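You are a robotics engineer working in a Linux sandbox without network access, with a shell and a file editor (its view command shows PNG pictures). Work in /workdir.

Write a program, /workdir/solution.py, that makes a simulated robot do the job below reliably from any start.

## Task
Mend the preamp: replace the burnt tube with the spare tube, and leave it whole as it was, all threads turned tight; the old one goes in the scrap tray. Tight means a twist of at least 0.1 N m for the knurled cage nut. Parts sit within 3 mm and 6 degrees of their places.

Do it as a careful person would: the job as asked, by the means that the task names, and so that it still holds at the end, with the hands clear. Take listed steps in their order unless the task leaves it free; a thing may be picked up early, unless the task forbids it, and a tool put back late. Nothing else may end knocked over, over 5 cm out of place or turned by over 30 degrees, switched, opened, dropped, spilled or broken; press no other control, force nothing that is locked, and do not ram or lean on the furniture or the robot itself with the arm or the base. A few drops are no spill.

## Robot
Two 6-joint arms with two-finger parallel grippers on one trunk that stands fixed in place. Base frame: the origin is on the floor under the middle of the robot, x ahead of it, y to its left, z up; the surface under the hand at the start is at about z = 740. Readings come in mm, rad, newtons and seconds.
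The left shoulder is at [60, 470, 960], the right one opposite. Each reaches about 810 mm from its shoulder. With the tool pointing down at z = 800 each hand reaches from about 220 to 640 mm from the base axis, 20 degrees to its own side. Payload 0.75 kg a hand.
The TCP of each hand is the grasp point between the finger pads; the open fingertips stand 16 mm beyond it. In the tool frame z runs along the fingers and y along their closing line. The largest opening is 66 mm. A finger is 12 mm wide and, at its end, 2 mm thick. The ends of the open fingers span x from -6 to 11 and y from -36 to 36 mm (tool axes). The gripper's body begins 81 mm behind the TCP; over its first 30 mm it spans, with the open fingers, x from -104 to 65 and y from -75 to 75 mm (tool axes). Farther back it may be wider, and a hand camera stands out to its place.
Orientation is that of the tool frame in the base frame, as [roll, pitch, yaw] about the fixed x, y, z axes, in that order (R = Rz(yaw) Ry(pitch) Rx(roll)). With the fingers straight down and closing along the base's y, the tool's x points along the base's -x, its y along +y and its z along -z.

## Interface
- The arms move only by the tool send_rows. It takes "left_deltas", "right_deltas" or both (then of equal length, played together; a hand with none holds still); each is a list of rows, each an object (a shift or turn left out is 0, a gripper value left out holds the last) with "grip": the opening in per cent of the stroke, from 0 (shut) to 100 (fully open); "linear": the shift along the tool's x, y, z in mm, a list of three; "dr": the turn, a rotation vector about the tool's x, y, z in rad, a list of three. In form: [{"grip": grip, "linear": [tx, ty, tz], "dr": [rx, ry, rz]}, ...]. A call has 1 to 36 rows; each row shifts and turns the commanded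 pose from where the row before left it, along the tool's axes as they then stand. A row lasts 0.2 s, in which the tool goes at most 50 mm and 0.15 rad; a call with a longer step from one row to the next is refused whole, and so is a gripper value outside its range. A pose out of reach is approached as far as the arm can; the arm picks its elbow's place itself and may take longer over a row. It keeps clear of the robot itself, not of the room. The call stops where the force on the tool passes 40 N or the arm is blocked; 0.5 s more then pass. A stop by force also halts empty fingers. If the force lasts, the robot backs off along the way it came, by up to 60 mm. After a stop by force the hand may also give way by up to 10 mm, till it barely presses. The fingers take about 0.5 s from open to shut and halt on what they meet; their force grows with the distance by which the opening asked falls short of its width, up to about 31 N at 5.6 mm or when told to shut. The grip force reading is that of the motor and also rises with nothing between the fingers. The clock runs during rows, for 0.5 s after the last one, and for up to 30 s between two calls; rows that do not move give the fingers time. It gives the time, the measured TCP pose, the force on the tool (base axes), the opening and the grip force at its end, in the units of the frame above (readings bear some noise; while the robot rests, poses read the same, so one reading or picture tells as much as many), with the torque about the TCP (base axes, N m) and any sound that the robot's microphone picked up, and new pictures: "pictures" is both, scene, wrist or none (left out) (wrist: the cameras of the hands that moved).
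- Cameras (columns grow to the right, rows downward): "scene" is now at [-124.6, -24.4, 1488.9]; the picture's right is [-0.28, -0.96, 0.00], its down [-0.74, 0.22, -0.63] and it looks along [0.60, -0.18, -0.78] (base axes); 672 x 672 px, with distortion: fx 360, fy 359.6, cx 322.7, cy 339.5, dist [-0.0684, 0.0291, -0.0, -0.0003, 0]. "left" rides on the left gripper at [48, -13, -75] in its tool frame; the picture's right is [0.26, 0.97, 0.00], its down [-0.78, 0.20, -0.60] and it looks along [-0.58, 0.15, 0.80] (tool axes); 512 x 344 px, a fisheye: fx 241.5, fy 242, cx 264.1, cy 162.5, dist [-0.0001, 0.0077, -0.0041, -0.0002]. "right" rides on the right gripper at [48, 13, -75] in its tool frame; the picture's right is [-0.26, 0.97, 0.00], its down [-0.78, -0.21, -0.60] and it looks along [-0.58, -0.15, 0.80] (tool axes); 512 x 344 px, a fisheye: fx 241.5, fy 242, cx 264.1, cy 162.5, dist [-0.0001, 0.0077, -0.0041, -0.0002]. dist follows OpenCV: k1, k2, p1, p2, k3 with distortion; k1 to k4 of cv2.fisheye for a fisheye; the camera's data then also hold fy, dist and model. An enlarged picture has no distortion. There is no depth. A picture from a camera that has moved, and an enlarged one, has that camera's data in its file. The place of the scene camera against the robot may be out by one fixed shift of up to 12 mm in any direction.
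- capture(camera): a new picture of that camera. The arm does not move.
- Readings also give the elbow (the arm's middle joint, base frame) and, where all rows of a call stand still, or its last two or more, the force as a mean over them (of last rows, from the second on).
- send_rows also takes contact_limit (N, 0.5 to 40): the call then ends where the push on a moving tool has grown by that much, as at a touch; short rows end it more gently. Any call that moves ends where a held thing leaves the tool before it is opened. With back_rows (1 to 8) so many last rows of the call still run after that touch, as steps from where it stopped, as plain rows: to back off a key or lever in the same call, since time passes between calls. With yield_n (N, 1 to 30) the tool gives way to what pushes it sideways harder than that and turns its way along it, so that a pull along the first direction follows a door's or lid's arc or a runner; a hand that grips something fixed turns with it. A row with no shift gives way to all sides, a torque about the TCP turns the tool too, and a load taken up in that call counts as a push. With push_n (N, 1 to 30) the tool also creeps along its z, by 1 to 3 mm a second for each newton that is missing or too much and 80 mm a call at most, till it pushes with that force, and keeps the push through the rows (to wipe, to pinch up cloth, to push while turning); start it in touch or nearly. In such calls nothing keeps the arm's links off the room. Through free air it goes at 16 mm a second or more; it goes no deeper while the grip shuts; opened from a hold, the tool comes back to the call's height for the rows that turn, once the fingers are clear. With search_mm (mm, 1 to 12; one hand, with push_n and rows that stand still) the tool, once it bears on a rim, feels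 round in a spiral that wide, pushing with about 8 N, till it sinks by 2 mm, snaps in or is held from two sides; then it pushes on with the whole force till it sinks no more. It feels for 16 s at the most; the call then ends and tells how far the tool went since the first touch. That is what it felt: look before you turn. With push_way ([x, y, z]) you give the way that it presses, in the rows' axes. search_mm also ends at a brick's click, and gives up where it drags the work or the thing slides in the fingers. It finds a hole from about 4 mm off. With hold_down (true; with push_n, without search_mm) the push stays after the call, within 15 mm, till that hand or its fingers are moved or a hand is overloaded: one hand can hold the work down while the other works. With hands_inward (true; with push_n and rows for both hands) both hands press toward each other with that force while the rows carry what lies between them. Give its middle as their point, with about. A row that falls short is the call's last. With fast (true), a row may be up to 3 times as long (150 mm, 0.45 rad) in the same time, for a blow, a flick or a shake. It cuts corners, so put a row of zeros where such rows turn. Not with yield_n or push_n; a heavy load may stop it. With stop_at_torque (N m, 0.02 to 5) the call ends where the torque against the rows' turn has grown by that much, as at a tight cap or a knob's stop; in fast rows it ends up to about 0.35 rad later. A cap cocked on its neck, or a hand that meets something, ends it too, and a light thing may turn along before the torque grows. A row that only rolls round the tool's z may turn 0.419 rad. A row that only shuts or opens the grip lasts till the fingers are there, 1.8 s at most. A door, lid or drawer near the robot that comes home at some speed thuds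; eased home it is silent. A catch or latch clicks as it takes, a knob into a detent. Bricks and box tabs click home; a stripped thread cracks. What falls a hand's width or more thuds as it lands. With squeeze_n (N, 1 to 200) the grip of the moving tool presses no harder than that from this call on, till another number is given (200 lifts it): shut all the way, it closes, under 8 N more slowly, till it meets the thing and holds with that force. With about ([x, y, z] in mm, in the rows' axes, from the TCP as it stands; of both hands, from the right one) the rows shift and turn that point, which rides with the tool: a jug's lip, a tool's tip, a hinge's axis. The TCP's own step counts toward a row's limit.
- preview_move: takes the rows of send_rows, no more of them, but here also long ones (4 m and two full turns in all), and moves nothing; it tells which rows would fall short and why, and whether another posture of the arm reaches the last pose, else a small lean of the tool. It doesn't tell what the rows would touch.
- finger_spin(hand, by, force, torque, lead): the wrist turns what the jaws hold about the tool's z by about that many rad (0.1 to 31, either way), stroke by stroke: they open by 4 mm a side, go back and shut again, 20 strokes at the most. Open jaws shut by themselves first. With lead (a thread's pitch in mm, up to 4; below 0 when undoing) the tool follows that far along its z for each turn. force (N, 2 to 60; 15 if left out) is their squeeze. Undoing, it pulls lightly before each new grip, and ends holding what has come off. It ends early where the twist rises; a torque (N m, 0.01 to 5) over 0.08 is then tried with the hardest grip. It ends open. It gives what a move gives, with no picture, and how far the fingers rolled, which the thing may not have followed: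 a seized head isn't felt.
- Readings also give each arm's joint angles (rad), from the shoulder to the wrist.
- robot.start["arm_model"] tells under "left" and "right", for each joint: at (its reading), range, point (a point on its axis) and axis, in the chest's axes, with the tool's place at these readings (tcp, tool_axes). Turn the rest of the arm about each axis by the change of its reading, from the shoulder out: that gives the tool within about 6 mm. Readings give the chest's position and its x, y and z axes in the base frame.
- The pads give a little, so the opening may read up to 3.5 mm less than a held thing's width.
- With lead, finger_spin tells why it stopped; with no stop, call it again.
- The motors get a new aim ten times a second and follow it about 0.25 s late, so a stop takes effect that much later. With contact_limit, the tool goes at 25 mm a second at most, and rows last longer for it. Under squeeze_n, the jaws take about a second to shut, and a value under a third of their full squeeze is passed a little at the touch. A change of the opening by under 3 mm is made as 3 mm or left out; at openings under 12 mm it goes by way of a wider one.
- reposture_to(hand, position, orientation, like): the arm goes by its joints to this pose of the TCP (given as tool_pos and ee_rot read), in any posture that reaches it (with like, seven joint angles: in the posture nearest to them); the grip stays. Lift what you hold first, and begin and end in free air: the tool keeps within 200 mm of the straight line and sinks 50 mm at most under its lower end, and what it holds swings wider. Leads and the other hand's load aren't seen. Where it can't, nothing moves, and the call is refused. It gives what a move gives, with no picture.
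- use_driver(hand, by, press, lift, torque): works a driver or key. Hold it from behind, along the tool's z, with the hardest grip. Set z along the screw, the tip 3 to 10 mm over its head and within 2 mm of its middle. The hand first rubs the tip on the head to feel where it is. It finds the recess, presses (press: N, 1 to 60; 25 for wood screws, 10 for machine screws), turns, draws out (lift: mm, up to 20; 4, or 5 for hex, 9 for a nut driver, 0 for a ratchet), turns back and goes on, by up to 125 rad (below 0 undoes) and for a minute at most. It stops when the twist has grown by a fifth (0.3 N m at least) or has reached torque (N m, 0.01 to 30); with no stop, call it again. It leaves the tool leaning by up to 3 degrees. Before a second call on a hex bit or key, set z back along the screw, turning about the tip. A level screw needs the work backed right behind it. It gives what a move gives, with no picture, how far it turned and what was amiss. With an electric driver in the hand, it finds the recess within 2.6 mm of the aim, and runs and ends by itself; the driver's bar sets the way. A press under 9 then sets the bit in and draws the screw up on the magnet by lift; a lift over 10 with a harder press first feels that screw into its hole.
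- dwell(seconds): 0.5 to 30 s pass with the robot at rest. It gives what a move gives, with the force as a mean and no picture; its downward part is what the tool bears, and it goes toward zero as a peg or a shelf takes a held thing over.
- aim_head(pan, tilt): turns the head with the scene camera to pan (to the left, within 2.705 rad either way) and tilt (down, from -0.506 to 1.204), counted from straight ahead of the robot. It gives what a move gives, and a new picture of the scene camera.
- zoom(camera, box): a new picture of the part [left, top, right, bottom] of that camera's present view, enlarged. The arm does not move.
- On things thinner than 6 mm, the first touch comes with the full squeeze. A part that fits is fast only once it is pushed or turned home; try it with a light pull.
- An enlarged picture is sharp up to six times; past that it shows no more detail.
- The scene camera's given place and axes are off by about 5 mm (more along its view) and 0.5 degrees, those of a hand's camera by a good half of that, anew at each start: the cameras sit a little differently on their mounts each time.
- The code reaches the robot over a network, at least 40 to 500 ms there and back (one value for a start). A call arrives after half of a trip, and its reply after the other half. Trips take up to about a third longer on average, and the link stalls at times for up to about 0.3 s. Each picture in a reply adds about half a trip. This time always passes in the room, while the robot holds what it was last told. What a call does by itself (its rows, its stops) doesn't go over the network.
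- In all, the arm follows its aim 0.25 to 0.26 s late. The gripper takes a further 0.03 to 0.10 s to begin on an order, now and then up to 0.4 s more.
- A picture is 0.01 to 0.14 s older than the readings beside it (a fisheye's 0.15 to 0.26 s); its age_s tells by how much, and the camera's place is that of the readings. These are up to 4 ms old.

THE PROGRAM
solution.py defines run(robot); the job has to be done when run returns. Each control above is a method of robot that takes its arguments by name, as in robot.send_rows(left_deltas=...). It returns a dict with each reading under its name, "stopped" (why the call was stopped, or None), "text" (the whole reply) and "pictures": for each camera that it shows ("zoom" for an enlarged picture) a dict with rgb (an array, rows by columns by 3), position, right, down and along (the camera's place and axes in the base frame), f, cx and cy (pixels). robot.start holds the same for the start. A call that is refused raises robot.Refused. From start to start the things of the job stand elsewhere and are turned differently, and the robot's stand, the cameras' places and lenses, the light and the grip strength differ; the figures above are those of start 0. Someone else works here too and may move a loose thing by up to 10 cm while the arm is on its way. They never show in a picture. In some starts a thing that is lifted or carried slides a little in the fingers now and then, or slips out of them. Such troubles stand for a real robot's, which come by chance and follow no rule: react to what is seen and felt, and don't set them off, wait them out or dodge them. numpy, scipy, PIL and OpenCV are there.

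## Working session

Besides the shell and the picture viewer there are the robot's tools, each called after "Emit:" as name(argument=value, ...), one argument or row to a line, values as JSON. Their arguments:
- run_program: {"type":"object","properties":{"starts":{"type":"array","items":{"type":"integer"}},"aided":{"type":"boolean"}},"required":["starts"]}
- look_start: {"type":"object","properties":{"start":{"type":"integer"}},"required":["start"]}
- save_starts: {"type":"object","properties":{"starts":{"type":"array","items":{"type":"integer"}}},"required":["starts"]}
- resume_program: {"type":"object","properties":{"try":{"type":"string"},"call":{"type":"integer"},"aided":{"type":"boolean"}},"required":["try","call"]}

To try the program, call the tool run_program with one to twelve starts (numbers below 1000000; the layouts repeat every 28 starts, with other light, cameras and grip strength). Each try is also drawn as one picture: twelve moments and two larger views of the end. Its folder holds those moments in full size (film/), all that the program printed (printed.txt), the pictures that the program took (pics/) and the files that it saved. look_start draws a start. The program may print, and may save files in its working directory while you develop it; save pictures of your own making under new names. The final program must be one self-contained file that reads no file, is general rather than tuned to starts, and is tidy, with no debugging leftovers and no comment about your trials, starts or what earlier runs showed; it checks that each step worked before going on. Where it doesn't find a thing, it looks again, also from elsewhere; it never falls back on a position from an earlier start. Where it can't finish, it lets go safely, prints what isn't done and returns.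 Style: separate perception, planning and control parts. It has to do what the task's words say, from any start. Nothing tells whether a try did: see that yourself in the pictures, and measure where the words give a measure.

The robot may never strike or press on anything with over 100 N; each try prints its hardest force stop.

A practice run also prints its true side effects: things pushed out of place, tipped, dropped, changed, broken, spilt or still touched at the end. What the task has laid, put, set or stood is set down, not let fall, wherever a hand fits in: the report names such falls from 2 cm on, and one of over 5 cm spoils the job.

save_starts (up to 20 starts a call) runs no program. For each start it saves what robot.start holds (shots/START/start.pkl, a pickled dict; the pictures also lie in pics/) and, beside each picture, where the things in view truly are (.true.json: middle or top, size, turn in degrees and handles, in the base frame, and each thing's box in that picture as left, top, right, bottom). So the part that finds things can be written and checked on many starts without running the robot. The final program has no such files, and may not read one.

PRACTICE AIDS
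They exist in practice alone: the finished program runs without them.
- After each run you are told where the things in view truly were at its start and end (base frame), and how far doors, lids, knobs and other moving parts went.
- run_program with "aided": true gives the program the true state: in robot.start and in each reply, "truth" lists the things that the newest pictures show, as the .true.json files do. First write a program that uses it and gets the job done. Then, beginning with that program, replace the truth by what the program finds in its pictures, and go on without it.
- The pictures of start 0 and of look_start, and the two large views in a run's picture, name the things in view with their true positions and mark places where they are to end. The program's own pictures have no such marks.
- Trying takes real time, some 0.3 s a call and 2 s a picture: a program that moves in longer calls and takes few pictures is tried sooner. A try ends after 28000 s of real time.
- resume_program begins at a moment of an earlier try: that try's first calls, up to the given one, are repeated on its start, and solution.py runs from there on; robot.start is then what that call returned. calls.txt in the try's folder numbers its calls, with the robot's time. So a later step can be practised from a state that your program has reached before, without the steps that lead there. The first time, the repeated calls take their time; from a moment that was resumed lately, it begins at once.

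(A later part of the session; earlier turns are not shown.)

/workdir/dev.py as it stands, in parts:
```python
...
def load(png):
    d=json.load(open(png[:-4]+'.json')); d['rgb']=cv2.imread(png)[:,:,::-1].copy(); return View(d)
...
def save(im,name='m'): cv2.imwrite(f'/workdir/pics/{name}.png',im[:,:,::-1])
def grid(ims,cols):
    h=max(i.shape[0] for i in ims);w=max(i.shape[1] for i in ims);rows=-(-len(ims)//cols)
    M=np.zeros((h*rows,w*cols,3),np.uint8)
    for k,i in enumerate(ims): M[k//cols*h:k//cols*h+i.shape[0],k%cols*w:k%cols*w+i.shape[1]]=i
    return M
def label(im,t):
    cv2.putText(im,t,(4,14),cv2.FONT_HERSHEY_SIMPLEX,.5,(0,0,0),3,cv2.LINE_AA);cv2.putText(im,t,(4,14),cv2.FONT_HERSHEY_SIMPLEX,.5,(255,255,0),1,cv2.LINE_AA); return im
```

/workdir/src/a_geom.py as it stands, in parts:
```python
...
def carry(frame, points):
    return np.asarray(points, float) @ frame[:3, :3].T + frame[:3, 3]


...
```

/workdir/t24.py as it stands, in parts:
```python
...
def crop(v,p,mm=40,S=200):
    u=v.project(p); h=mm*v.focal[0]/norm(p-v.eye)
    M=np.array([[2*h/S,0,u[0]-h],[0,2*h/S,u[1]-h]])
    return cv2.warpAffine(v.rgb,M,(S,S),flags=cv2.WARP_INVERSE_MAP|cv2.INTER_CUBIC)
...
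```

```bash
cd /workdir && grep -il "slip\|left the\|leaves" runs/*/printed.txt runs/*/log.txt 2>/dev/null | tr '\n' ' '; echo; grep -i "Setback" runs/03[0-7]*/printed.txt | cut -c1-200 | head -40; cat inject.py devrun.py
```

```text
runs/012_start1/printed.txt runs/015_start2/printed.txt runs/021_start2/printed.txt runs/033_start2/printed.txt runs/034_start13/printed.txt runs/034_start31/printed.txt runs/034_start34/printed.txt runs/035_start39/printed.txt runs/035_start40/printed.txt runs/038_start61/printed.txt runs/038_start65/printed.txt runs/035_start39/log.txt runs/035_start40/log.txt runs/038_start61/log.txt runs/038_start65/log.txt 
runs/031_start3/printed.txt:Setback while trying to fit the spare tube: the spare tube does not go home.
runs/031_start3/printed.txt:Setback while trying to screw the left nut tight: the left nut is not where it was.
runs/031_start3/printed.txt:Setback while trying to screw the left nut tight: the left nut is not where it was.
runs/031_start3/printed.txt:Setback while trying to screw the left nut tight: the left nut is not where it was.
runs/031_start3/printed.txt:Setback while trying to screw the left nut tight: the left nut is not where it was.
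runs/033_start0/printed.txt:Setback while trying to fit the spare tube: the spare tube is not where it was.
runs/033_start0/printed.txt:Setback while trying to fit the spare tube: the spare tube was not found.
runs/033_start0/printed.txt:Setback while trying to fit the spare tube: the spare tube was not found.
runs/033_start0/printed.txt:Setback while trying to fit the spare tube: the spare tube was not found.
runs/033_start2/printed.txt:Setback while trying to take the right nut off: the right nut has slipped out of the fingers.
runs/033_start2/printed.txt:Setback while trying to take the cage off: the cage has slipped out of the fingers.
runs/033_start2/printed.txt:Setback while trying to take the clamp bar off: the preamp is not where it was.
runs/033_start2/printed.txt:Setback while trying to take the clamp bar off: the preamp is not where it was.
runs/033_start2/printed.txt:Setback while trying to take the clamp bar off: the preamp is not where it was.
runs/033_start2/printed.txt:Setback while trying to take the clamp bar off: the preamp is not where it was.
runs/033_start5/printed.txt:Setback while trying to screw the right nut tight: the right nut is not where it was.
runs/033_start5/printed.txt:Setback while trying to screw the right nut tight: the right nut was not found.
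runs/033_start5/printed.txt:Setback while trying to screw the right nut tight: the right nut was not found.
runs/033_start5/printed.txt:Setback while trying to screw the right nut tight: the right nut was not found.
runs/033_start6/printed.txt:Setback while trying to find the things on the bench: the spare tube was not found.
runs/034_start11/printed.txt:Setback while trying to take the right nut off: there is no place for the right nut.
runs/034_start11/printed.txt:Setback while trying to take the right nut off: there is no place for the right nut.
runs/034_start11/printed.txt:Setback while trying to take the right nut off: there is no place for the right nut.
runs/034_start11/printed.txt:Setback while trying to take the right nut off: there is no place for the right nut.
runs/034_start13/printed.txt:Setback while trying to take the cage off: the cage has slipped out of the fingers.
runs/034_start13/printed.txt:Setback while trying to take the cage off: the preamp was not found.
runs/034_start13/printed.txt:Setback while trying to take the cage off: the preamp was not found.
runs/034_start13/printed.txt:Setback while trying to take the cage off: the preamp was not found.
runs/034_start31/printed.txt:Setback while trying to take the clamp bar off: the clamp bar has slipped out of the fingers.
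runs/034_start31/printed.txt:Setback while trying to take the clamp bar off: the clamp bar was not found.
runs/034_start31/printed.txt:Setback while trying to take the clamp bar off: the clamp bar was not found.
runs/034_start31/printed.txt:Setback while trying to take the clamp bar off: the clamp bar was not found.
runs/034_start33/printed.txt:Setback while trying to fit the spare tube: the spare tube is not where it was.
runs/034_start33/printed.txt:Setback while trying to fit the spare tube: the spare tube is not where it was.
runs/034_start34/printed.txt:Setback while trying to screw the left nut tight: the left nut has slipped out of the fingers.
runs/034_start8/printed.txt:Setback while trying to screw the right nut tight: the right nut is not between the fingers.
from devrun import *
def injecting(robot,chance,table_chance):
    """Lets things slip 30-48 mm into a lift, each at most once from the preamp and once from the table."""
    rng=np.random.default_rng(int(abs(robot.start['left_tool_pos'][0])*1000+abs(robot.start['right_tool_pos'][1])*77)); done=set()
    def slip(hand,thing,z0):
        h=rng.uniform(30,48); hand.glide(shifted(hand.frame,Z*(z0+h-thing.middle[2])),pace=8)
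        hand.held=None; thing.lose(fallen=True); hand.grip(thing.width+rng.uniform(4,7),rest=3); hand.grip(0)
        print('INJECTED',thing.name,round(h)); raise Setback(f'the {thing.name} has been dropped on purpose')
    take,unscrew=Worker.take,Worker.unscrew
    def take2(w,thing,plan):
        key=(thing.name,thing.bearer is None); z0=thing.middle[2]; new=key not in done; done.add(key)
        if not (new and rng.random()<(table_chance if key[1] else chance)): return take(w,thing,plan)
        rise=thing.rise; thing.rise=28.0
        try: take(w,thing,plan)
        finally: thing.rise=rise
        slip(plan.hand,thing,z0)
    def unscrew2(w,nut):
        key=(nut.name,False); new=key not in done; done.add(key); unscrew(w,nut)
        if new and rng.random()<chance: slip(nut.bearer,nut,TABLE+NUT_FOOT+6+4)
    Worker.take,Worker.unscrew=take2,unscrew2
import dev
from dev import *
import time, traceback
class Logged:
    def __init__(s,r):
        s._r=r; s.start=r.start; s.Refused=r.Refused; s.n=0; s.truth={}; s.t=r.start.get('time',0); s.note(r.start)
    def note(s,r):
        seen={}
        for t in r.get('truth',[]):
            if 'centre' in t: seen.setdefault(t['name'],[]).append(t)
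        s.truth.update(seen); s.fresh=set(seen) if 'truth' in r else getattr(s,'fresh',set())
    def __getattr__(s,name):
        def f(**kw):
            t0=time.time(); r=getattr(s._r,name)(**kw); s.n+=1
            open('timing.txt','a').write(f"{s.n} {name} {time.time()-t0:.2f} {r.get('time',0)} {t0:.2f}\n")
            s.note(r)
            if 'time' in r: s.t=r['time']
            extra=[l for l in r['text'].split('\n') if not l.startswith(('left_','right_','chest','head','time','left joints','right joints')) and 'times;' not in l and 'stops so far' not in l and l!='taken' and l!=r['stopped']]
            if extra or r['stopped']: print(f'   #{s.n} {name}:',r['stopped'],extra)
            return r
        return f
ROBOT=[None]; WIDE=[]
def fmt(tw): return f"{tw[:3].round(1)} {np.degrees(tw[3:]).round(1)}"
NAMES={'cage':'tube cage','preamp':'tube preamp','right nut':'knurled cage nut','left nut':'knurled cage nut','tube':'burnt tube','leaflet':'preamp leaflet'}
OFF=[np.zeros(3)]
def versus(thing):
    """estimate minus truth (less the world offset)"""
    r=ROBOT[0]; name=NAMES.get(thing.name,thing.name); ts=r.truth.get(name)
    if not ts or thing.place is None or name not in r.fresh: return ''
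    m=thing.middle-OFF[0]; t=min(ts,key=lambda t:norm(m-t['centre']))
    tilt=np.degrees(np.arccos(np.clip(thing.frame[2,2],-1,1)))
    yaw=np.degrees(yaw_of(thing.spot if isinstance(thing,Tube) and tilt>60 else thing.frame))
    return f"[{thing.name}: est-true {(m-t['centre']).round(1)} tilt {tilt:.1f}/{t['tilt']} yaw {yaw:.1f}/{t['yaw']} true {t['centre']}]"
def strip(v):
    v=copy.copy(v); v.tones=None; return v
def instrument():
    fe=dev.fit_edges
    def fit(view,bodies,others,pivot,spread,*a,**k):
        f=fe(view,bodies,others,pivot,spread,*a,**k); n=ROBOT[0].n; who=sys._getframe(1).f_code.co_name
        if who=='fit_loose' and len(sys._getframe(1).f_locals['sightings'])>1: return f
        if who=='fitted' and sys._getframe(1).f_locals['slide']==7:
            WIDE.append(f)
            if len(WIDE)==18: b=max(WIDE,key=lambda f:f.merit); print(f'      wide n={b.count} s={b.support:.2f} {fmt(b.twist)}'); WIDE.clear()
            return f
        print(f'   fit#{n} {who} n={f.count} s={f.support:.2f} {fmt(f.twist)}')
        try:
            im=overlay(view,[(s,f.motion@fr) for s,fr in bodies],others,scale=1.5 if view.fisheye else 1)
            cv2.imwrite(f'fit{n:03}.jpg',label(im,f'{n} {who} {f.support:.2f}')[:,:,::-1])
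            v=copy.copy(view); v.tones=None; pickle.dump((v,bodies,others,pivot,spread),open(f'fit{n:03}.pkl','wb'))
        except Exception as e: print('overlay',e)
        return f
    dev.fit_edges=fit
    def wrapm(cls,name,show):
        if not hasattr(cls,name): return
        g=getattr(cls,name)
        def h(*a,**k):
            r=g(*a,**k); t=show(r,*a,**k)
            if t is not None: print(f'  #{ROBOT[0].n} t{ROBOT[0].t:.0f} {name} {t}')
            return r
        setattr(cls,name,h)
    def pre(r,b):
        t=ROBOT[0].truth.get('burnt tube')
        if r and t and not OFF[0].any(): OFF[0]=np.r_[b.preamp.frame[:2,3]-t[0]['centre'][:2],0]
        return f"{r} {b.preamp.frame[:3,3] if r else ''} yaw {np.degrees(yaw_of(b.preamp.frame)) if r else 0:.2f} offset {OFF[0]} fix {fmt(twist_between(b.wide.frame,b.scene_fix@b.wide.frame))}"
    wrapm(Bench,'find_preamp',pre)
    wrapm(Bench,'find_leaflet',lambda r,b: versus(b.leaflet))
    wrapm(Bench,'search',lambda r,b,t,*a,**k: f'{t.name} {r} {versus(t)}')
    wrapm(Bench,'find_fallen',lambda r,b,t,*a: f'{t.name} {r} askew {t.askew} edge {t.on_edge} {carry(inv(b.preamp.frame),t.middle).round() if t.known else ""} {versus(t)}')
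    wrapm(Bench,'locate_askew',lambda r,b,h,t: f'{r} {versus(t)}')
    wrapm(dev,'fit_loose',lambda r,p,f,S,sp: None if len(S)>1 else f'{r[1][0].support:.2f}/{r[1][0].count} {fmt(r[1][0].twist)}')
    pf=dev.pose_of_fallen
    def pof(part,g,S):
        f=pf(part,g,S); n=ROBOT[0].n
        try:
            print(f'  #{n} pose_of_fallen',None if f is None else [f'{x.support:.2f}/{x.count}' for x in dev.fit_loose(part,f,S,np.r_[3,3,3,.1,.1,.1])[1]])
            pickle.dump((copy.copy(part).__class__,g,[(strip(x.view),x.others) for x in S],f),open(f'fallen{n:03}.pkl','wb'))
        except Exception as e: print('pof',e)
        return f
    dev.pose_of_fallen=pof
    wrapm(Bench,'locate',lambda r,b,h,t,*a,**k: f'{r} {versus(t)}')
    wrapm(Bench,'measure_hold',lambda r,b,h,*a,**k: f'{r} open {h.opening} {versus(h.held)}')
    wrapm(Bench,'measure_seat',lambda r,b,h,p: f'{None if r is None else fmt(r)} {versus(p)}')
    wrapm(Arm,'settle',lambda r,*a,**k: fmt(r))
    wrapm(Arm,'press',lambda r,h,f,*a,**k: f'{f} -> {r:.1f} open {h.opening} F {h.force}')
    wrapm(Arm,'feel_in',lambda r,h: f'open {h.opening} pos {h.position}')
    wrapm(Arm,'roll',lambda r,h,a,*b,**k: f'{a:.2f} -> {h.wrist:.2f} open {h.opening} T {h.torque@h.frame[:3,2]:.2f} pos {h.position}')
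    wrapm(Arm,'glide',lambda r,h,*g,**k: f'{r} miss {fmt(h.miss(h.within_reach(g[-1])))} F {h.force}')
    wrapm(Worker,'go',lambda r,w,h,g,*a,**k: f'{h.side} {g[:3,3].round()} miss {fmt(h.miss(h.within_reach(g)))} q {h.joints}')
    def sp(c,th):
        if c is None: return 'NONE'
        def d(f):
            t=f@c.grasp; q=c.hand.model.postures(t[None])[0]
            return f"{t[:3,3].round()} lean {np.degrees(np.arccos(min(1,-t[2,2]))):.0f} az {np.degrees(np.arctan2(-t[1,2],-t[0,2])):.0f} cam{'up' if t[2,0]>0 else 'dn'} e{q[2]:.1f} r{q[3]:.1f}"
        return f"{th.name} {c.hand.side[0]} {c.cost:.1f}: {d(th.frame@c.turn)} -> {d(c.goal)}"
    wrapm(dev,'plan_carry',lambda r,h,th,*a,**k: sp(r,th))
    wrapm(Arm,'wind',lambda r,h,a: f'{h.wrist:.2f} T {r:.3f} open {h.opening} sq {h.squeeze} pos {h.position}')
    wrapm(Worker,'press_home',lambda r,w,h,p: f'{r} {fmt(twist_between(w.bench.preamp.frame@p,h.held.frame))}')
    wrapm(Worker,'swing_in',lambda r,w,h,p: f'{r} {h.position}')
    wrapm(Worker,'clasp',lambda r,w,h,t: f'open {h.opening} sq {h.squeeze} {versus(t)}')
    wrapm(dev,'mottle',lambda r,*a: f'{r:.2f}')
    def stepwrap(name):
        g=getattr(Job,name)
        def h(w,*a):
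            print('=====',name,*[x.name for x in a]); checkpoint(w,f'{ROBOT[0].n:03}') if name!='find_fallen' else None
            return g(w,*a)
        setattr(Job,name,h)
    for name in ('orient','find_fallen','remove','scrap','fit','fasten','recover','leave'): stepwrap(name)
def checkpoint(w,tag):
    link=w.link; r=link.robot; rep=link.reply; link.robot=None; link.reply=None
    pickle.dump((r.n,w,OFF[0]),open(f'ck_{tag}.pkl','wb')); link.robot=r; link.reply=rep
    print('CHECKPOINT',tag,'call',r.n,'t',r.t)
def begin(robot,path=None):
    robot=ROBOT[0]=Logged(robot); instrument()
    if isinstance(path,(list,tuple)):
        now=np.array([np.array(robot.start[s+'_joint angles'],float)[JOINTS] for s in ('left','right')])
        path=min(path,key=lambda p:norm(np.array([h.joints for h in pickle.load(open('/workdir/runs/'+p,'rb'))[1].hands])-now)); print('RESUMED',path)
    if path is None: return robot,getattr(dev,'Job',Worker)(robot)
    robot.n,w,OFF[0]=pickle.load(open('/workdir/runs/'+path,'rb')); w.link.robot=robot; w.link.reply=robot.start; w.link.moving=True
    w.__class__=getattr(dev,'Job',Worker)
    return robot,w
def go(robot,ck=None,body=None):
    out=sys.stdout; sys.stdout=open('log.txt','w',buffering=1)
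    try:
        robot,w=begin(robot,ck)
        if body: body(robot,w)
        else: w.work(); w.leave()
    except BaseException:
        traceback.print_exc(file=sys.stdout); print('CRASH',traceback.format_exc()[-600:],file=out)
    sys.stdout.close(); sys.stdout=out
    print(*[l[24:90] for l in open('log.txt').read().split('\n') if l.startswith('Setback')][:6],sep='\n')
    print('LEFT',len(w.steps_left()))
def tshow(*names):
    for n in names:
        for t in ROBOT[0].truth.get(n,[]): print('   truth',n,t['centre'],t['yaw'],t['tilt'],t['foot_top_z'],'' if n in ROBOT[0].fresh else 'OLD')
```

```bash
cd /workdir && cat src/bb_parts.py; cat t23.py t24.py ed.py c.sh l.sh; ls runs/040_start58 | grep -v "^fit" | tr '\n' ' '
```

```text
# ======================================================================
# Perception: models of the things
# ======================================================================

WOOD, BLACK, TEAL, GREY = tone(225, 180, 125), tone(40, 37, 40), tone(50, 75, 85), tone(88, 82, 76)
RED, GOLD, SILVER, CREAM = tone(140, 58, 40), tone(190, 145, 40), tone(190, 180, 175), tone(140, 115, 85)
IVORY, BROWN, SCARLET, PAPER = tone(170, 155, 130), tone(160, 112, 68), tone(185, 48, 42), tone(200, 185, 165)

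TABLE = 740.0
POST_Y, SOCKET_YS, PITCH, THREAD = 88.0, (-47.0, 0.0, 47.0), 1.0, 6.0
DECK, POST_TOP, TUBE_FOOT, BAR_FOOT, CAGE_FOOT, NUT_FOOT = 50.3, 143.0, 52.0, 123.0, 51.0, 135.0
NUT_HEIGHT, BAR_HEIGHT, CAGE_TOP, HANDLE_TOP, TUBE_HEIGHT, TRAY_FLOOR = 12.0, 9.0, 84.0, 100.5, 77.0, 4.0


def finger_solids(opening, colour=UNKNOWN, margin=0.0):
    """Both fingers in the tool frame, grown by margin."""
    solids = []
    for side in (-1, 1):
        wedge = np.array([(-1.1, 0, 15), (8.4, 0, 15), (-1.1, 2.4, 15), (8.4, 2.4, 15),
                          (-20.8, 5.4, -40), (19, 5.4, -40), (-20.8, 27.5, -40), (19, 27.5, -40)])
        wedge += margin * np.array([(x, y, z) for z in (1, 0) for y in (-1, 1) for x in (-1, 1)])
        root = np.array([(x, y, z) for y in (5, 29) for x, z in
                         ((17, -32), (25, -33), (30, -39), (30, -48), (22, -80), (-28, -80), (-28, -52), (-21, -38))],
                        float)
        for corners in (wedge, root):
            corners[:, 1] = side * (corners[:, 1] + opening / 2)
        solids += [Hull(wedge, colour, () if margin else ((0, 1), (0, 4), (3, 7))), Hull(root)]
    return solids


def patch(xs, ys, z, spacing=4.0):
    return lattice(xs, ys, z, spacing)


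def border(xs, ys, z, spacing=4.0):
    return np.vstack([patch(x, ys, z, spacing) for x in xs] + [patch(xs, y, z, spacing) for y in ys])


class Thing:
    """A thing with its model and its place in the frame of what bears it: the preamp, a hand, or the table.

    solids are what the cameras see and bulk is what the hands keep clear of. rest is its frame against
    the spot where it lies on the table. marks are level sets of points over that spot, each with the
    shade it shows. A turn by period about the upright leaves it looking the same. berth is the room that
    is kept round it, and opening how wide the fingers come to it. A part of the preamp has a seat there:
    it is clear of the rest rise mm above it, begins to fit entry mm above it with its point at the height
    lead, and goes home under the presses (N). After a fall it may lie askew: its first guesses may then be
    out by play (rad), and when it is let go at one of the tilts in topples it drops flat.
    """

    solids, bulk, marks, rest, period = [], [], [], np.eye(4), 2 * np.pi
    weight, berth, width, opening, squeeze = 0.0, 50.0, 0.0, 0.0, 30
    rise, entry, lead, presses = 45.0, 0.0, 0.0, ()
    fallen, askew, on_edge, play, topples = False, False, False, 0.15, ()

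    def __init__(self, name, place=None, bearer=None):
        self.name, self.place, self.bearer = name, place, bearer
        self.seat, self.seated = None if bearer is None else place.copy(), bearer is not None
        self.doubt, self.last = 5.0, None
        corners = np.vstack([solid.bounds for solid in self.bulk])
        self.extent = Box(*zip(corners.min(0), corners.max(0)), UNKNOWN)

    @property
    def known(self):
        return self.place is not None and (not isinstance(self.bearer, Thing) or self.bearer.known)

    @property
    def frame(self):
        return self.place if self.bearer is None else self.bearer.frame @ self.place

    @property
    def body(self):
        return self.solids, self.frame

    @property
    def corners(self):
        return carry(self.frame, lattice(*zip(self.extent.low, self.extent.high), 1000))

    @property
    def centre(self):
        return self.extent.bounds.mean(0)

    @property
    def middle(self):
        return carry(self.frame, self.centre)

    @property
    def shade(self):
        return self.marks[0][0] if self.marks else None

    @property
    def surface(self):
        """Points on its bulk, in its own frame."""
        return np.unique(np.vstack([solid.surface() for solid in self.bulk]).round(2), axis=0)

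    @property
    def spot(self):
        return self.frame @ inv(self.rest)

    def put(self, frame):
        self.place = frame if self.bearer is None else inv(self.bearer.frame) @ frame

    def hand_to(self, bearer):
        frame = self.frame
        self.bearer = bearer
        self.put(frame)

    def lay(self, spot, level=TABLE):
        self.bearer, self.place = None, flat((*spot[:2, 3], level), yaw_of(spot)) @ self.rest

    def lose(self, fallen=False):
        self.last, self.bearer, self.place = self.frame, None, None
        self.fallen, self.seated, self.askew, self.on_edge = fallen, False, False, False

    def turned(self, vector):
        """The motion, in its own frame, that turns it about its centre."""
        return twist_pose(np.r_[0, 0, 0, vector], self.centre)


class Preamp(Thing):
    """Without its loose parts; the origin lies on the table under the middle socket, x points to its back."""

    bulk = [Box((-39, 116), (-110, 110), (1, DECK), TEAL, 1.5),
            Box((60.9, 107.7), (7.2, 82.7), (40, 95.8), BLACK, 4),
            *(Cylinder(86, y, 12, (40, 90.3), SILVER, 2) for y in (-35.3, -75.2)),
            *(Cylinder(0, y, 4.8, (40, BAR_FOOT - 2), SHINY, weight=0.6) for y in (-POST_Y, POST_Y)),
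            *(Cylinder(0, y, 2.9, (BAR_FOOT - 2, POST_TOP - 2), SHINY, weight=0.6) for y in (-POST_Y, POST_Y))]
    solids = [*bulk, Box((-39.4, -39), (-109, 109), (2, DECK - 1), CREAM, weight=0),
              *(Cylinder(0, y, 17, (40, 62.3), IVORY) for y in SOCKET_YS)]
    marks = [("pale", np.vstack([circle(6, 90, 86, y) for y in (-35.3, -75.2)])),
             ("dark", patch((70, 102), (14, 76), 95)),
             ("teal", patch(-34, (-104, 104), DECK)),
             ("not dark", np.vstack([patch((-39, 0), y, 0) for y in (-124, 124)]))]
    closed_marks = [*marks, ("pale", patch((-2, 2), (-18, 18), CAGE_FOOT + HANDLE_TOP)),
                    ("dark", border((-22, 22), (-102, 102), NUT_FOOT))]


class Cage(Thing):
    ends = sorted([side * slot + edge for side in (-1, 1) for slot in (40, 54, 68) for edge in (-3.7, 3.7)] + [-106, 106])
    sheet = (CAGE_TOP - 1.5, CAGE_TOP)
    handle = Box((-6.5, 6.5), (-23, 23), (CAGE_TOP - 2, HANDLE_TOP), SILVER, 2)
    solids = [handle]
    for first in range(0, len(ends), 2):
        solids.append(Box((-17, 17), ends[first:first + 2], sheet, BLACK))
    for side in (-1, 1):
        solids += [Box((side * 17, side * 28), (-106, 106), sheet, BLACK),
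                   Box((-28, 28), (side * 103, side * 106), (0, sheet[0]), BLACK),
                   Box((side * 24, side * 27), (-103, 103), (2, sheet[0] - 1), UNKNOWN, weight=0)]
    bulk = [handle, Box((-28, 28), (-106, 106), (0, CAGE_TOP), BLACK)]
    marks = [("pale", patch((-2, 2), (-18, 18), HANDLE_TOP)), ("dark", border((-22, 22), (-100, 100), CAGE_TOP)),
             ("not dark", border((-42, 42), (-122, 122), CAGE_TOP))]
    period, weight, width, opening = np.pi, 2.8, 13.5, 30.0
    rise, entry, lead, presses, play = 105.0, 10.0, CAGE_TOP, (4, 6), 0.06


class Bar(Thing):
    bulk = [Box((-12.2, 12.2), (-98, 98), (0, BAR_HEIGHT), RED)]
    solids = [*bulk, *(Cylinder(0, y, radius, (BAR_HEIGHT - 0.1, BAR_HEIGHT + 0.05), BLACK, weight=0.6)
                       for y, radius in ((-POST_Y, 3.4), (POST_Y, 3.4), *((y, 5.0) for y in SOCKET_YS)))]
    marks = [("red", border((-8, 8), (-93, 93), BAR_HEIGHT)), ("not red", border((-24, 24), (-110, 110), BAR_HEIGHT))]
    period, weight, entry, presses, topples = np.pi, 0.5, 20.0, (2, 4), (-0.9,)

    @property
    def width(self):
        return 8.0 if self.on_edge else 23.0

    @property
    def opening(self):
        return self.width + 15


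class Nut(Thing):
    bulk = [Cylinder(0, 0, 9.7, (0, NUT_HEIGHT), GOLD, 0.7)]
    solids = [*bulk, Cylinder(0, 0, 2.7, (NUT_HEIGHT - 0.1, NUT_HEIGHT + 0.05), tone(95, 50, 15))]
    marks = [("gold", circle(6, NUT_HEIGHT)), ("not gold", circle(20, NUT_HEIGHT / 2))]
    period, weight, width, opening, squeeze = 0.0, 0.3, 18.2, 29.0, 200
    play, topples = 0.25, (-0.6, -0.3, 0.3, 0.6)


class Tube(Thing):
    """The origin lies between the ends of the pins, z points to the tip."""

    solids = [Cylinder(0, 0, 7.5, (0, 11.5), UNKNOWN, weight=0), Cylinder(0, 0, 14.5, (11.5, 27), BLACK, 1),
              Cylinder(0, 0, 7.3, (31, 54), GREY, weight=0.7), Dome(58, 13.2, SHINY)]
    bulk = [Cylinder(0, 0, 9, (0, 12), BLACK), Cylinder(0, 0, 14, (12, 63), BLACK),
            Cylinder(0, 0, 9, (63, 70), BLACK), Cylinder(0, 0, 2.5, (70, TUBE_HEIGHT), BLACK)]
    rest = pose((-38.5, 0, 15.3), rot(Y * 92.5 * DEG))
    marks = [("dark", patch((-24, -14), (-11, 11), 14, 2.5)), ("dim", patch((-6, 14), (-4, 4), 14, 2.5)),
             ("not dark", np.vstack([patch((-2, 14), y, 14) for y in (-14, 14)])),
             ("wood", border((-50, 48), (-26, 26), 8))]
    weight, berth, width, opening, squeeze = 0.4, 110.0, 25.0, 36.0, 26
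    entry, presses = 11.0, (4, 8, 11, 14)


class Tray(Thing):
    bulk = [Box((-65, 65), (-45, 45), (0, TRAY_FLOOR), SCARLET),
            *(Box((side * 62, side * 65), (-45, 45), (0, 26), SCARLET) for side in (-1, 1)),
            *(Box((-65, 65), (side * 42, side * 45), (0, 26), SCARLET) for side in (-1, 1))]
    solids = [Hull([(x * (65 - taper), y * (45 - taper), z) for z, taper in ((0, 3), (26, 0))
                    for x, y in ((1, 1), (-1, 1), (-1, -1), (1, -1))], SCARLET,
                   [(first + side, first + (side + 1) % 4) for first in (0, 4) for side in range(4)])]
    marks = [("red", border((-60, 60), (-40, 40), 26)), ("red", patch((-40, 40), (-24, 24), 26, 8)),
             ("not red", border((-72, 72), (-52, 52), 26))]
    period, berth = np.pi, 70.0


class Stand(Thing):
    bulk = [Box((-30, 30), (-30, 30), (0, 18), BROWN)]
    solids = [*bulk, Cylinder(0, 0, 10.5, (17.9, 18.05), tone(95, 62, 35))]
    marks = [("brown", border((-24, 24), (-24, 24), 18)), ("dim", circle(5, 18)),
             ("not brown", border((-42, 42), (-42, 42), 12)), ("wood", border((-46, 46), (-46, 46), 6))]
    period = np.pi / 2


class Leaflet(Thing):
    """The folded card behind the preamp; the origin is the middle of its front foot."""

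    bulk = [Hull([(x, y, z) for y in (-210, 210) for x, z in ((0, 0), (193, 0), (125, 265), (135, 265))], PAPER)]
    solids = bulk
    marks = [("paper", patch(8, (-200, 200), 12)), ("not paper", patch(-14, (-200, 200), 0)),
             *(("paper", np.vstack([patch(z / 2, y, z) for y in (-203, 203)])) for z in (60, 140)),
             *(("not paper", np.vstack([patch(z / 2, y, z) for y in (-225, 225)])) for z in (30, 90))]


class Trunk(Thing):
    """The robot's own plate with the feet of its arms."""

    bulk = [Box((-300, 175), (-620, 620), (793, 834), UNKNOWN, weight=0),
            *(Cylinder(60, y, 105, (834, 925), UNKNOWN, weight=0) for y in (-470, 470))]
    solids = bulk
from dev import *
import time
def ck(p):
    n,w,off=pickle.load(open('/workdir/runs/'+p,'rb')); return w
def sp(c,th):
    if c is None: return 'NONE'
    def d(f):
        t=f@c.grasp; q=c.hand.model.postures(t[None])[0]
        return f"{t[:3,3].round()} lean {np.degrees(np.arccos(min(1,-t[2,2]))):.0f} az {np.degrees(np.arctan2(-t[1,2],-t[0,2])):.0f} cam{'up' if t[2,0]>0 else 'dn'} e{q[2]:.1f} r{q[3]:.1f}"
    return f"{c.hand.side[0]} {c.cost:.1f}: {d(th.frame@c.turn)} -> {d(c.goal)}"
if __name__=='__main__':
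  for d in sorted(glob.glob('runs/035_*')):
    L=open(d+'/log.txt').read().split('\n'); i=L.index('===== fit spare tube'); tag=L[i+1].split()[1]
    w=ck(d[5:]+f'/ck_{tag}.pkl'); b=w.bench; th=b.spare
    goals=likenesses(th,b.preamp.frame@th.seat,th.rise); obs=b.obstacles(th); t=time.time()
    p=plan_carry(w.hands,th,goals,obs); print(d[5:],sp(p,th),f'{time.time()-t:.1f}s')
    if p is None or p.cost>AWKWARD:
        t=time.time(); places=relay_places(w.hands,th,w.parking(th),goals,obs); r=plan_carry(w.hands,th,places,obs); print('   relay',len(places.frames),sp(r,th),f'{time.time()-t:.1f}s')
        if r: th.lay(r.goal@inv(th.rest)); print('   then',sp(plan_carry(w.hands,th,goals,obs),th), 'parked', [(x.name[:5],x.middle[:2].round()) for x in (b.cage,b.bar,*b.nuts,b.stand)])
from dev import *
def sample(s,tag):
    w,part,views,truth,off=pickle.load(open(f'/workdir/runs/038_start{s}/drop_{tag}.pkl','rb'))
    for _,v,_ in views: v.tones=cv2.GaussianBlur(np.sqrt(v.rgb.astype(np.float32)/255),(0,0),0.7)
    P=w.bench.preamp.frame
    ts=[dict(t,at=np.array(t['centre'])+off) for t in truth]
    if isinstance(part,Nut):
        ts=[t for t in ts if (carry(inv(P),t['at'])[1]>0)==(tag=='nut1')]
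    return w,part,views,ts[0]
def crop(v,p,mm=40,S=200):
    u=v.project(p); h=mm*v.focal[0]/norm(p-v.eye)
    M=np.array([[2*h/S,0,u[0]-h],[0,2*h/S,u[1]-h]])
    return cv2.warpAffine(v.rgb,M,(S,S),flags=cv2.WARP_INVERSE_MAP|cv2.INTER_CUBIC)
if __name__=='__main__':
    ims=[]
    for a in sys.argv[2:]:
        s,tag=a.split(':'); w,part,views,t=sample(s,tag)
        row=[label(crop(v,t['at'],float(sys.argv[1])),f'{a} {k} {t["tilt"]}') for k,v,_ in views[1:]]
        ims+=row+[row[0]*0]*(5-len(row))
    save(grid(ims,5))
def sub(p,a,b):
    p='/workdir/'+p; s=open(p).read(); assert a in s,(p,a); assert s.count(a)==1,(p,a,s.count(a)); open(p,'w').write(s.replace(a,b))
def between(p,a,b,new):
    p='/workdir/'+p; s=open(p).read(); i=s.index(a); j=s.index(b,i) if b else len(s); open(p,'w').write(s[:i]+new+s[j:])
#!/bin/bash
# c.sh RUN [drop-regex] [width]
grep -vE "CHECKPOINT|${2:-zzzz}" runs/$1*/log.txt | sed 's/; the commanded pose is now the measured one//; s/ (the readings are from after the stop)//; s/  */ /g' | cut -c1-${3:-170}
#!/bin/bash
# l.sh RUN from to [pattern to drop]
f=$(ls runs/$1*/log.txt 2>/dev/null || ls runs/$1*/printed.txt)
awk -v a=$2 -v b=$3 '{ if (match($0,/#[0-9]+/)) n=substr($0,RSTART+1,RLENGTH-1)+0; if (n>=a && n<=b) print }' $f | grep -vE "CHECKPOINT|${4:-zzzz}" | sed 's/; the commanded pose is now the measured one//; s/ (the readings are from after the stop)//; s/  */ /g' | cut -c1-${W:-200}
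calls.txt ck_117.pkl ck_137.pkl ck_163.pkl fallen130.pkl fallen135.pkl film film.png log.txt pics printed.txt solution.py timing.txt 
```

```bash
cd /workdir && W=150 ./l.sh 040_start58 117 208 'glide|settle|register' | head -70; grep -n "locate" runs/035_start2/log.txt | grep nut | cut -c1-120
```

```text
 fit#121 find_preamp n=895 s=0.72 [-2.3 -3.3 0. ] [ 0. -0. -0.3]
 #121 t205 find_preamp True [461.71 68.96 740. ] yaw -0.34 offset [4.62 9.03 0. ] fix [3.9 7.1 5.3] [-0.5 0.3 -0. ]
===== find_fallen right nut
 #124 t212 go right [ 466. -88. 1015.] miss [1. 1.5 3.7] [ 0.1 -0.4 -0.1] q [0.59 0.5 1.08 0.45 1.34 2.09]
 #128 t216 go right [ 366. -88. 1015.] miss [-2.5 1.8 -0.5] [-0.2 0.1 0. ] q [0.72 0.21 1.51 0.43 1.15 2.17]
 #130 pose_of_fallen None
 #130 t217 find_fallen right nut False askew False edge False 
 #132 t225 go right [ 250. -550. 1080.] miss [-0.6 -2.9 0.2] [ 0.2 0.4 -0. ] q [-0.46 -0.47 1.96 0.07 1.67 -0.47]
 #133 t230 go left [ 449. 58. 1014.] miss [3.8 2.6 3. ] [ 0.2 -0.3 0.1] q [ 0.96 0.63 0.85 -0.38 1.44 -2.22]
 #135 pose_of_fallen ['0.91/58', '0.66/32', '0.78/49', '0.71/52']
 #135 t232 find_fallen right nut True askew True edge False [ 14. -61. 141.] [right nut: est-true [ 0.1 -1. 0. ] tilt 0.0/180 yaw 136.3/-77.0 true [47
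 fit#137 lay_by_picture n=68 s=0.37 [-3.1 0.3 -0.5] [-0.2 0. 4.1]
 fit#137 lay_by_picture n=65 s=0.63 [-1.7 2.8 -0.8] [-0.3 0.1 -6.3]
 #137 t232 search spare tube True [spare tube: est-true [ 2.7 0.6 -0.4] tilt 92.5/93 yaw 77.7/161.0 true [441.0, 367.0, 754.0]]
===== remove right nut
 fit#139 lay_by_picture n=68 s=0.42 [-3.5 1. -0.7] [-0.3 -0. 6.4]
 fit#139 lay_by_picture n=65 s=0.62 [-1.6 2.9 -0.8] [-0.6 0.1 -6.6]
 #139 t232 search spare tube True [spare tube: est-true [ 2.7 0.7 -0.4] tilt 92.5/93 yaw 77.4/161.0 true [441.0, 367.0, 754.0]]
 #139 t232 plan_carry right nut l 7.4: [473. 14. 890.] lean 30 az 109 camup e1.1 r0.3 -> [316. 159. 755.] lean 30 az -120 camup e1.6 r-0.5
 #142 t251 go left [473. 14. 945.] miss [ 0.6 -2. 3.1] [-0.5 -0.6 0.1] q [0.78 0.69 0.99 0.24 1.05 2.53]
 fit#145 fit_loose n=76 s=0.64 [-0.1 -0.2 -1.3] [-0.4 -8.1 -0.4]
 #145 t252 fit_loose 0.64/76 [-0.1 -0.2 -1.3] [-0.4 -8.1 -0.4]
 #145 t252 locate_askew True [right nut: est-true [-0.1 -1.2 0. ] tilt 0.0/180 yaw 135.8/-77.0 true [471.0, -1.0, 881.0]]
 fit#149 fit_loose n=76 s=0.66 [-0. 0.4 -1.3] [ 2.9 -5.4 0.3]
 #149 t256 fit_loose 0.66/76 [-0. 0.4 -1.3] [ 2.9 -5.4 0.3]
 #149 t256 locate_askew True [right nut: est-true [-0.3 -0.8 0. ] tilt 0.0/180 yaw 136.0/-77.0 true [471.0, -1.0, 881.0]]
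 #152 t261 clasp open 18.1 sq 32.0 [right nut: est-true [-0.3 -0.8 -1. ] tilt 0.0/179 yaw 136.0/-76.0 true [471.0, -1.0, 882.0]]
 fit#155 fitted n=51 s=0.79 [-0. -1. -2.] [-6. -2.2 -0. ]
 #155 t264 measure_hold True open 18.1 [right nut: est-true [-0.5 -1.6 -3.1] tilt 6.5/180 yaw 108.6/-76.0 true [473.0, 0.0, 929.0]]
 #157 t275 go left [316. 159. 803.] miss [ 1.8 2.3 -1.1] [0.3 0.2 0. ] q [ 1.08 0.59 1.67 -0.43 1.18 -0.85]
 fit#159 fitted n=51 s=0.86 [-0.2 -0.1 0.8] [-0.2 0.1 0. ]
 #159 t276 measure_hold True open 18.1 [right nut: est-true [-1.7 -5.4 0.4] tilt 0.5/174 yaw -120.1/56.0 true [315.0, 159.0, 792.0]]
 truth knurled cage nut [457.0, 148.0, 881.0] -90.0 0 [875.0, 887.0] 
 truth knurled cage nut [317.0, 161.0, 746.0] 57.0 180 [740.0, 752.0] 
===== fasten right nut
 #165 t285 plan_carry NONE
 #165 t285 plan_carry right nut l 7.2: [321. 159. 756.] lean 15 az -75 camup e1.6 r-0.2 -> [320. -38. 756.] lean 15 az 90 camup e1.2 r0.1
 #167 t289 go left [321. 159. 811.] miss [ 0. -0.6 0.7] [-0.2 0. 0.2] q [ 0.94 0.6 1.58 -0.15 1.26 -0.38]
 fit#169 lay_by_picture n=78 s=0.75 [1. 2. 1.8] [ 0.6 0.6 -0. ]
 fit#169 lay_by_picture n=78 s=0.75 [ 1. -2. 1.8] [ 0.6 0.6 -0. ]
 #169 t291 locate True [right nut: est-true [-0.6 -4.3 0. ] tilt 0.0/180 yaw -120.1/57.0 true [317.0, 161.0, 746.0]]
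 #172 t294 locate True [right nut: est-true [-0.8 -4.3 0. ] tilt 0.0/180 yaw -120.1/57.0 true [317.0, 161.0, 746.0]]
 #177 t301 clasp open 18.9 sq 31.9 [right nut: est-true [-1.8 -4.3 -1. ] tilt 0.0/180 yaw -120.1/58.0 true [318.0, 161.0, 747.0]]
 fit#180 fitted n=54 s=0.70 [0.1 0. 0.3] [-1.3 -0.5 -0. ]
 #180 t304 measure_hold True open 18.9 [right nut: est-true [-1.3 -3.6 0.4] tilt 1.4/179 yaw -75.4/57.0 true [318.0, 160.0, 792.0]]
 #181 t312 go left [320. -38. 801.] miss [-0.4 -0.7 1.4] [-0.3 -0.1 0.2] q [1.07 0.82 1.19 0.14 0.94 2.49]
 fit#183 fitted n=52 s=0.29 [ 0.2 -0.3 -0.4] [ 0. 0.1 -0. ]
 wide n=53 s=0.39 [ 0.1 4.6 -7.2] [-38.2 0.4 -0.2]
 #183 t313 measure_hold False open 18.1 [right nut: est-true [-2.1 -4.2 2.1] tilt 0.2/179 yaw 89.9/-127.0 true [318.0, -48.0, 788.0]]
 #187 t320 plan_carry right nut r 0.7: [320. -42. 756.] lean 0 az -180 camdn e1.5 r0.1 -> [320. -72. 756.] lean 0 az -180 camdn e1.6 r0.1
 #189 t327 go left [ 250. 550. 1080.] miss [-0.7 2.3 -0.9] [-0.2 0.7 -0.1] q [-0.31 -0.5 1.98 -0.04 1.7 -0.36]
 #190 t332 go right [320. -42. 811.] miss [ 2.8 -1.5 -1.1] [-0.2 -0.3 0.5] q [0.99 0.66 1.43 0.08 1.07 0. ]
 fit#192 lay_by_picture n=92 s=0.58 [2. 5.1 1.9] [-0.5 0.9 -0.1]
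 fit#192 lay_by_picture n=92 s=0.59 [-0. 1.1 1.9] [-0.5 0.9 -0.1]
 #192 t334 locate True [right nut: est-true [-0.8 1.4 0. ] tilt 0.0/180 yaw 89.7/-127.0 true [318.0, -47.0, 746.0]]
 #195 t336 locate True [right nut: est-true [-1.1 1.2 0. ] tilt 0.0/180 yaw 89.7/-127.0 true [318.0, -47.0, 746.0]]
 #197 t340 clasp open 18.1 sq 31.9 [right nut: est-true [-1.1 1.2 0. ] tilt 0.0/180 yaw 89.7/-126.0 true [318.0, -47.0, 746.0]]
 fit#200 fitted n=53 s=0.37 [ 0.4 0.5 -0.9] [-1. 0.6 -0. ]
 wide n=53 s=0.42 [ 1. 1. -2.] [-4.9 3.4 -0.1]
 #200 t344 measure_hold False open 18.1 [right nut: est-true [-1. 2.2 -0.2] tilt 0.1/180 yaw 55.8/-127.0 true [319.0, -47.0, 794.0]]
 #201 t351 go right [460. -21. 926.] miss [-0.8 1.5 -0.3] [ 0.1 -0.2 -0.1] q [ 0.8 0.82 0.74 0.07 1.44 -2.81]
 fit#203 fitted n=50 s=0.60 [-0. 0.2 -2.9] [ 0.7 -2.2 -0.2]
 wide n=51 s=0.72 [-0.7 0.3 -4.1] [ 1.7 -4.9 -0.5]
 #203 t352 measure_hold True open 18.1 [right nut: est-true [-1.5 -0.2 -0.1] tilt 10.7/169 yaw -154.3/25.0 true [458.0, -31.0, 913.0]]
 fit#207 fitted n=55 s=0.96 [-0.2 -0. -0.3] [ 0.1 -0.1 -0. ]
 #207 t357 measure_hold True open 18.1 [right nut: est-true [-1.1 -0.9 -0.2] tilt 10.2/170 yaw -154.3/25.0 true [458.0, -27.0, 894.0]]
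341:  #392 t578 locate True [left nut: est-true [ 0.3 -3.1  0. ] tilt 0.0/0 yaw -60.1/-176.0 true [322.0, 72.0, 746.0]]
344:  #395 t581 locate True [left nut: est-true [ 0.1 -3.1  0. ] tilt 0.0/0 yaw -60.1/-176.0 true [322.0, 72.0, 746.0]]
453:  #523 t772 locate True [right nut: est-true [-0.9  2.1  0. ] tilt 0.0/0 yaw 0.5/179.0 true [352.0, -113.0, 746.0]]
456:  #526 t774 locate True [right nut: est-true [-0.8  2.1  0. ] tilt 0.0/0 yaw 0.5/179.0 true [352.0, -113.0, 746.0]]
```

```bash
cd /workdir && cat > t33.py <<'E'
from dev import *
import t24
ims=[]
for p in ['040_start58/fit172','040_start58/fit195','040_start58/fit180','040_start58/fit207','035_start2/fit395','035_start2/fit526','035_start2/fit531','035_start2/fit400']:
    import os
    d,n=p.split('/fit'); c=[f for f in sorted(glob.glob(f'runs/{d}/fit*.pkl')) if int(f[-7:-4])>=int(n)][0]
    v,bodies,others,pivot,spread=pickle.load(open(c,'rb'))
    ims.append(label(t24.crop(v,carry(bodies[0][1],Z*6),18,300),c[5:]))
save(grid(ims,4))
E
python t33.py; grep -n "def save" -A3 dev.py
```

```text
13:def save(im,name='m'): cv2.imwrite(f'/workdir/pics/{name}.png',im[:,:,::-1])
14-def grid(ims,cols):
15-    h=max(i.shape[0] for i in ims);w=max(i.shape[1] for i in ims);rows=-(-len(ims)//cols)
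16-    M=np.zeros((h*rows,w*cols,3),np.uint8)
```

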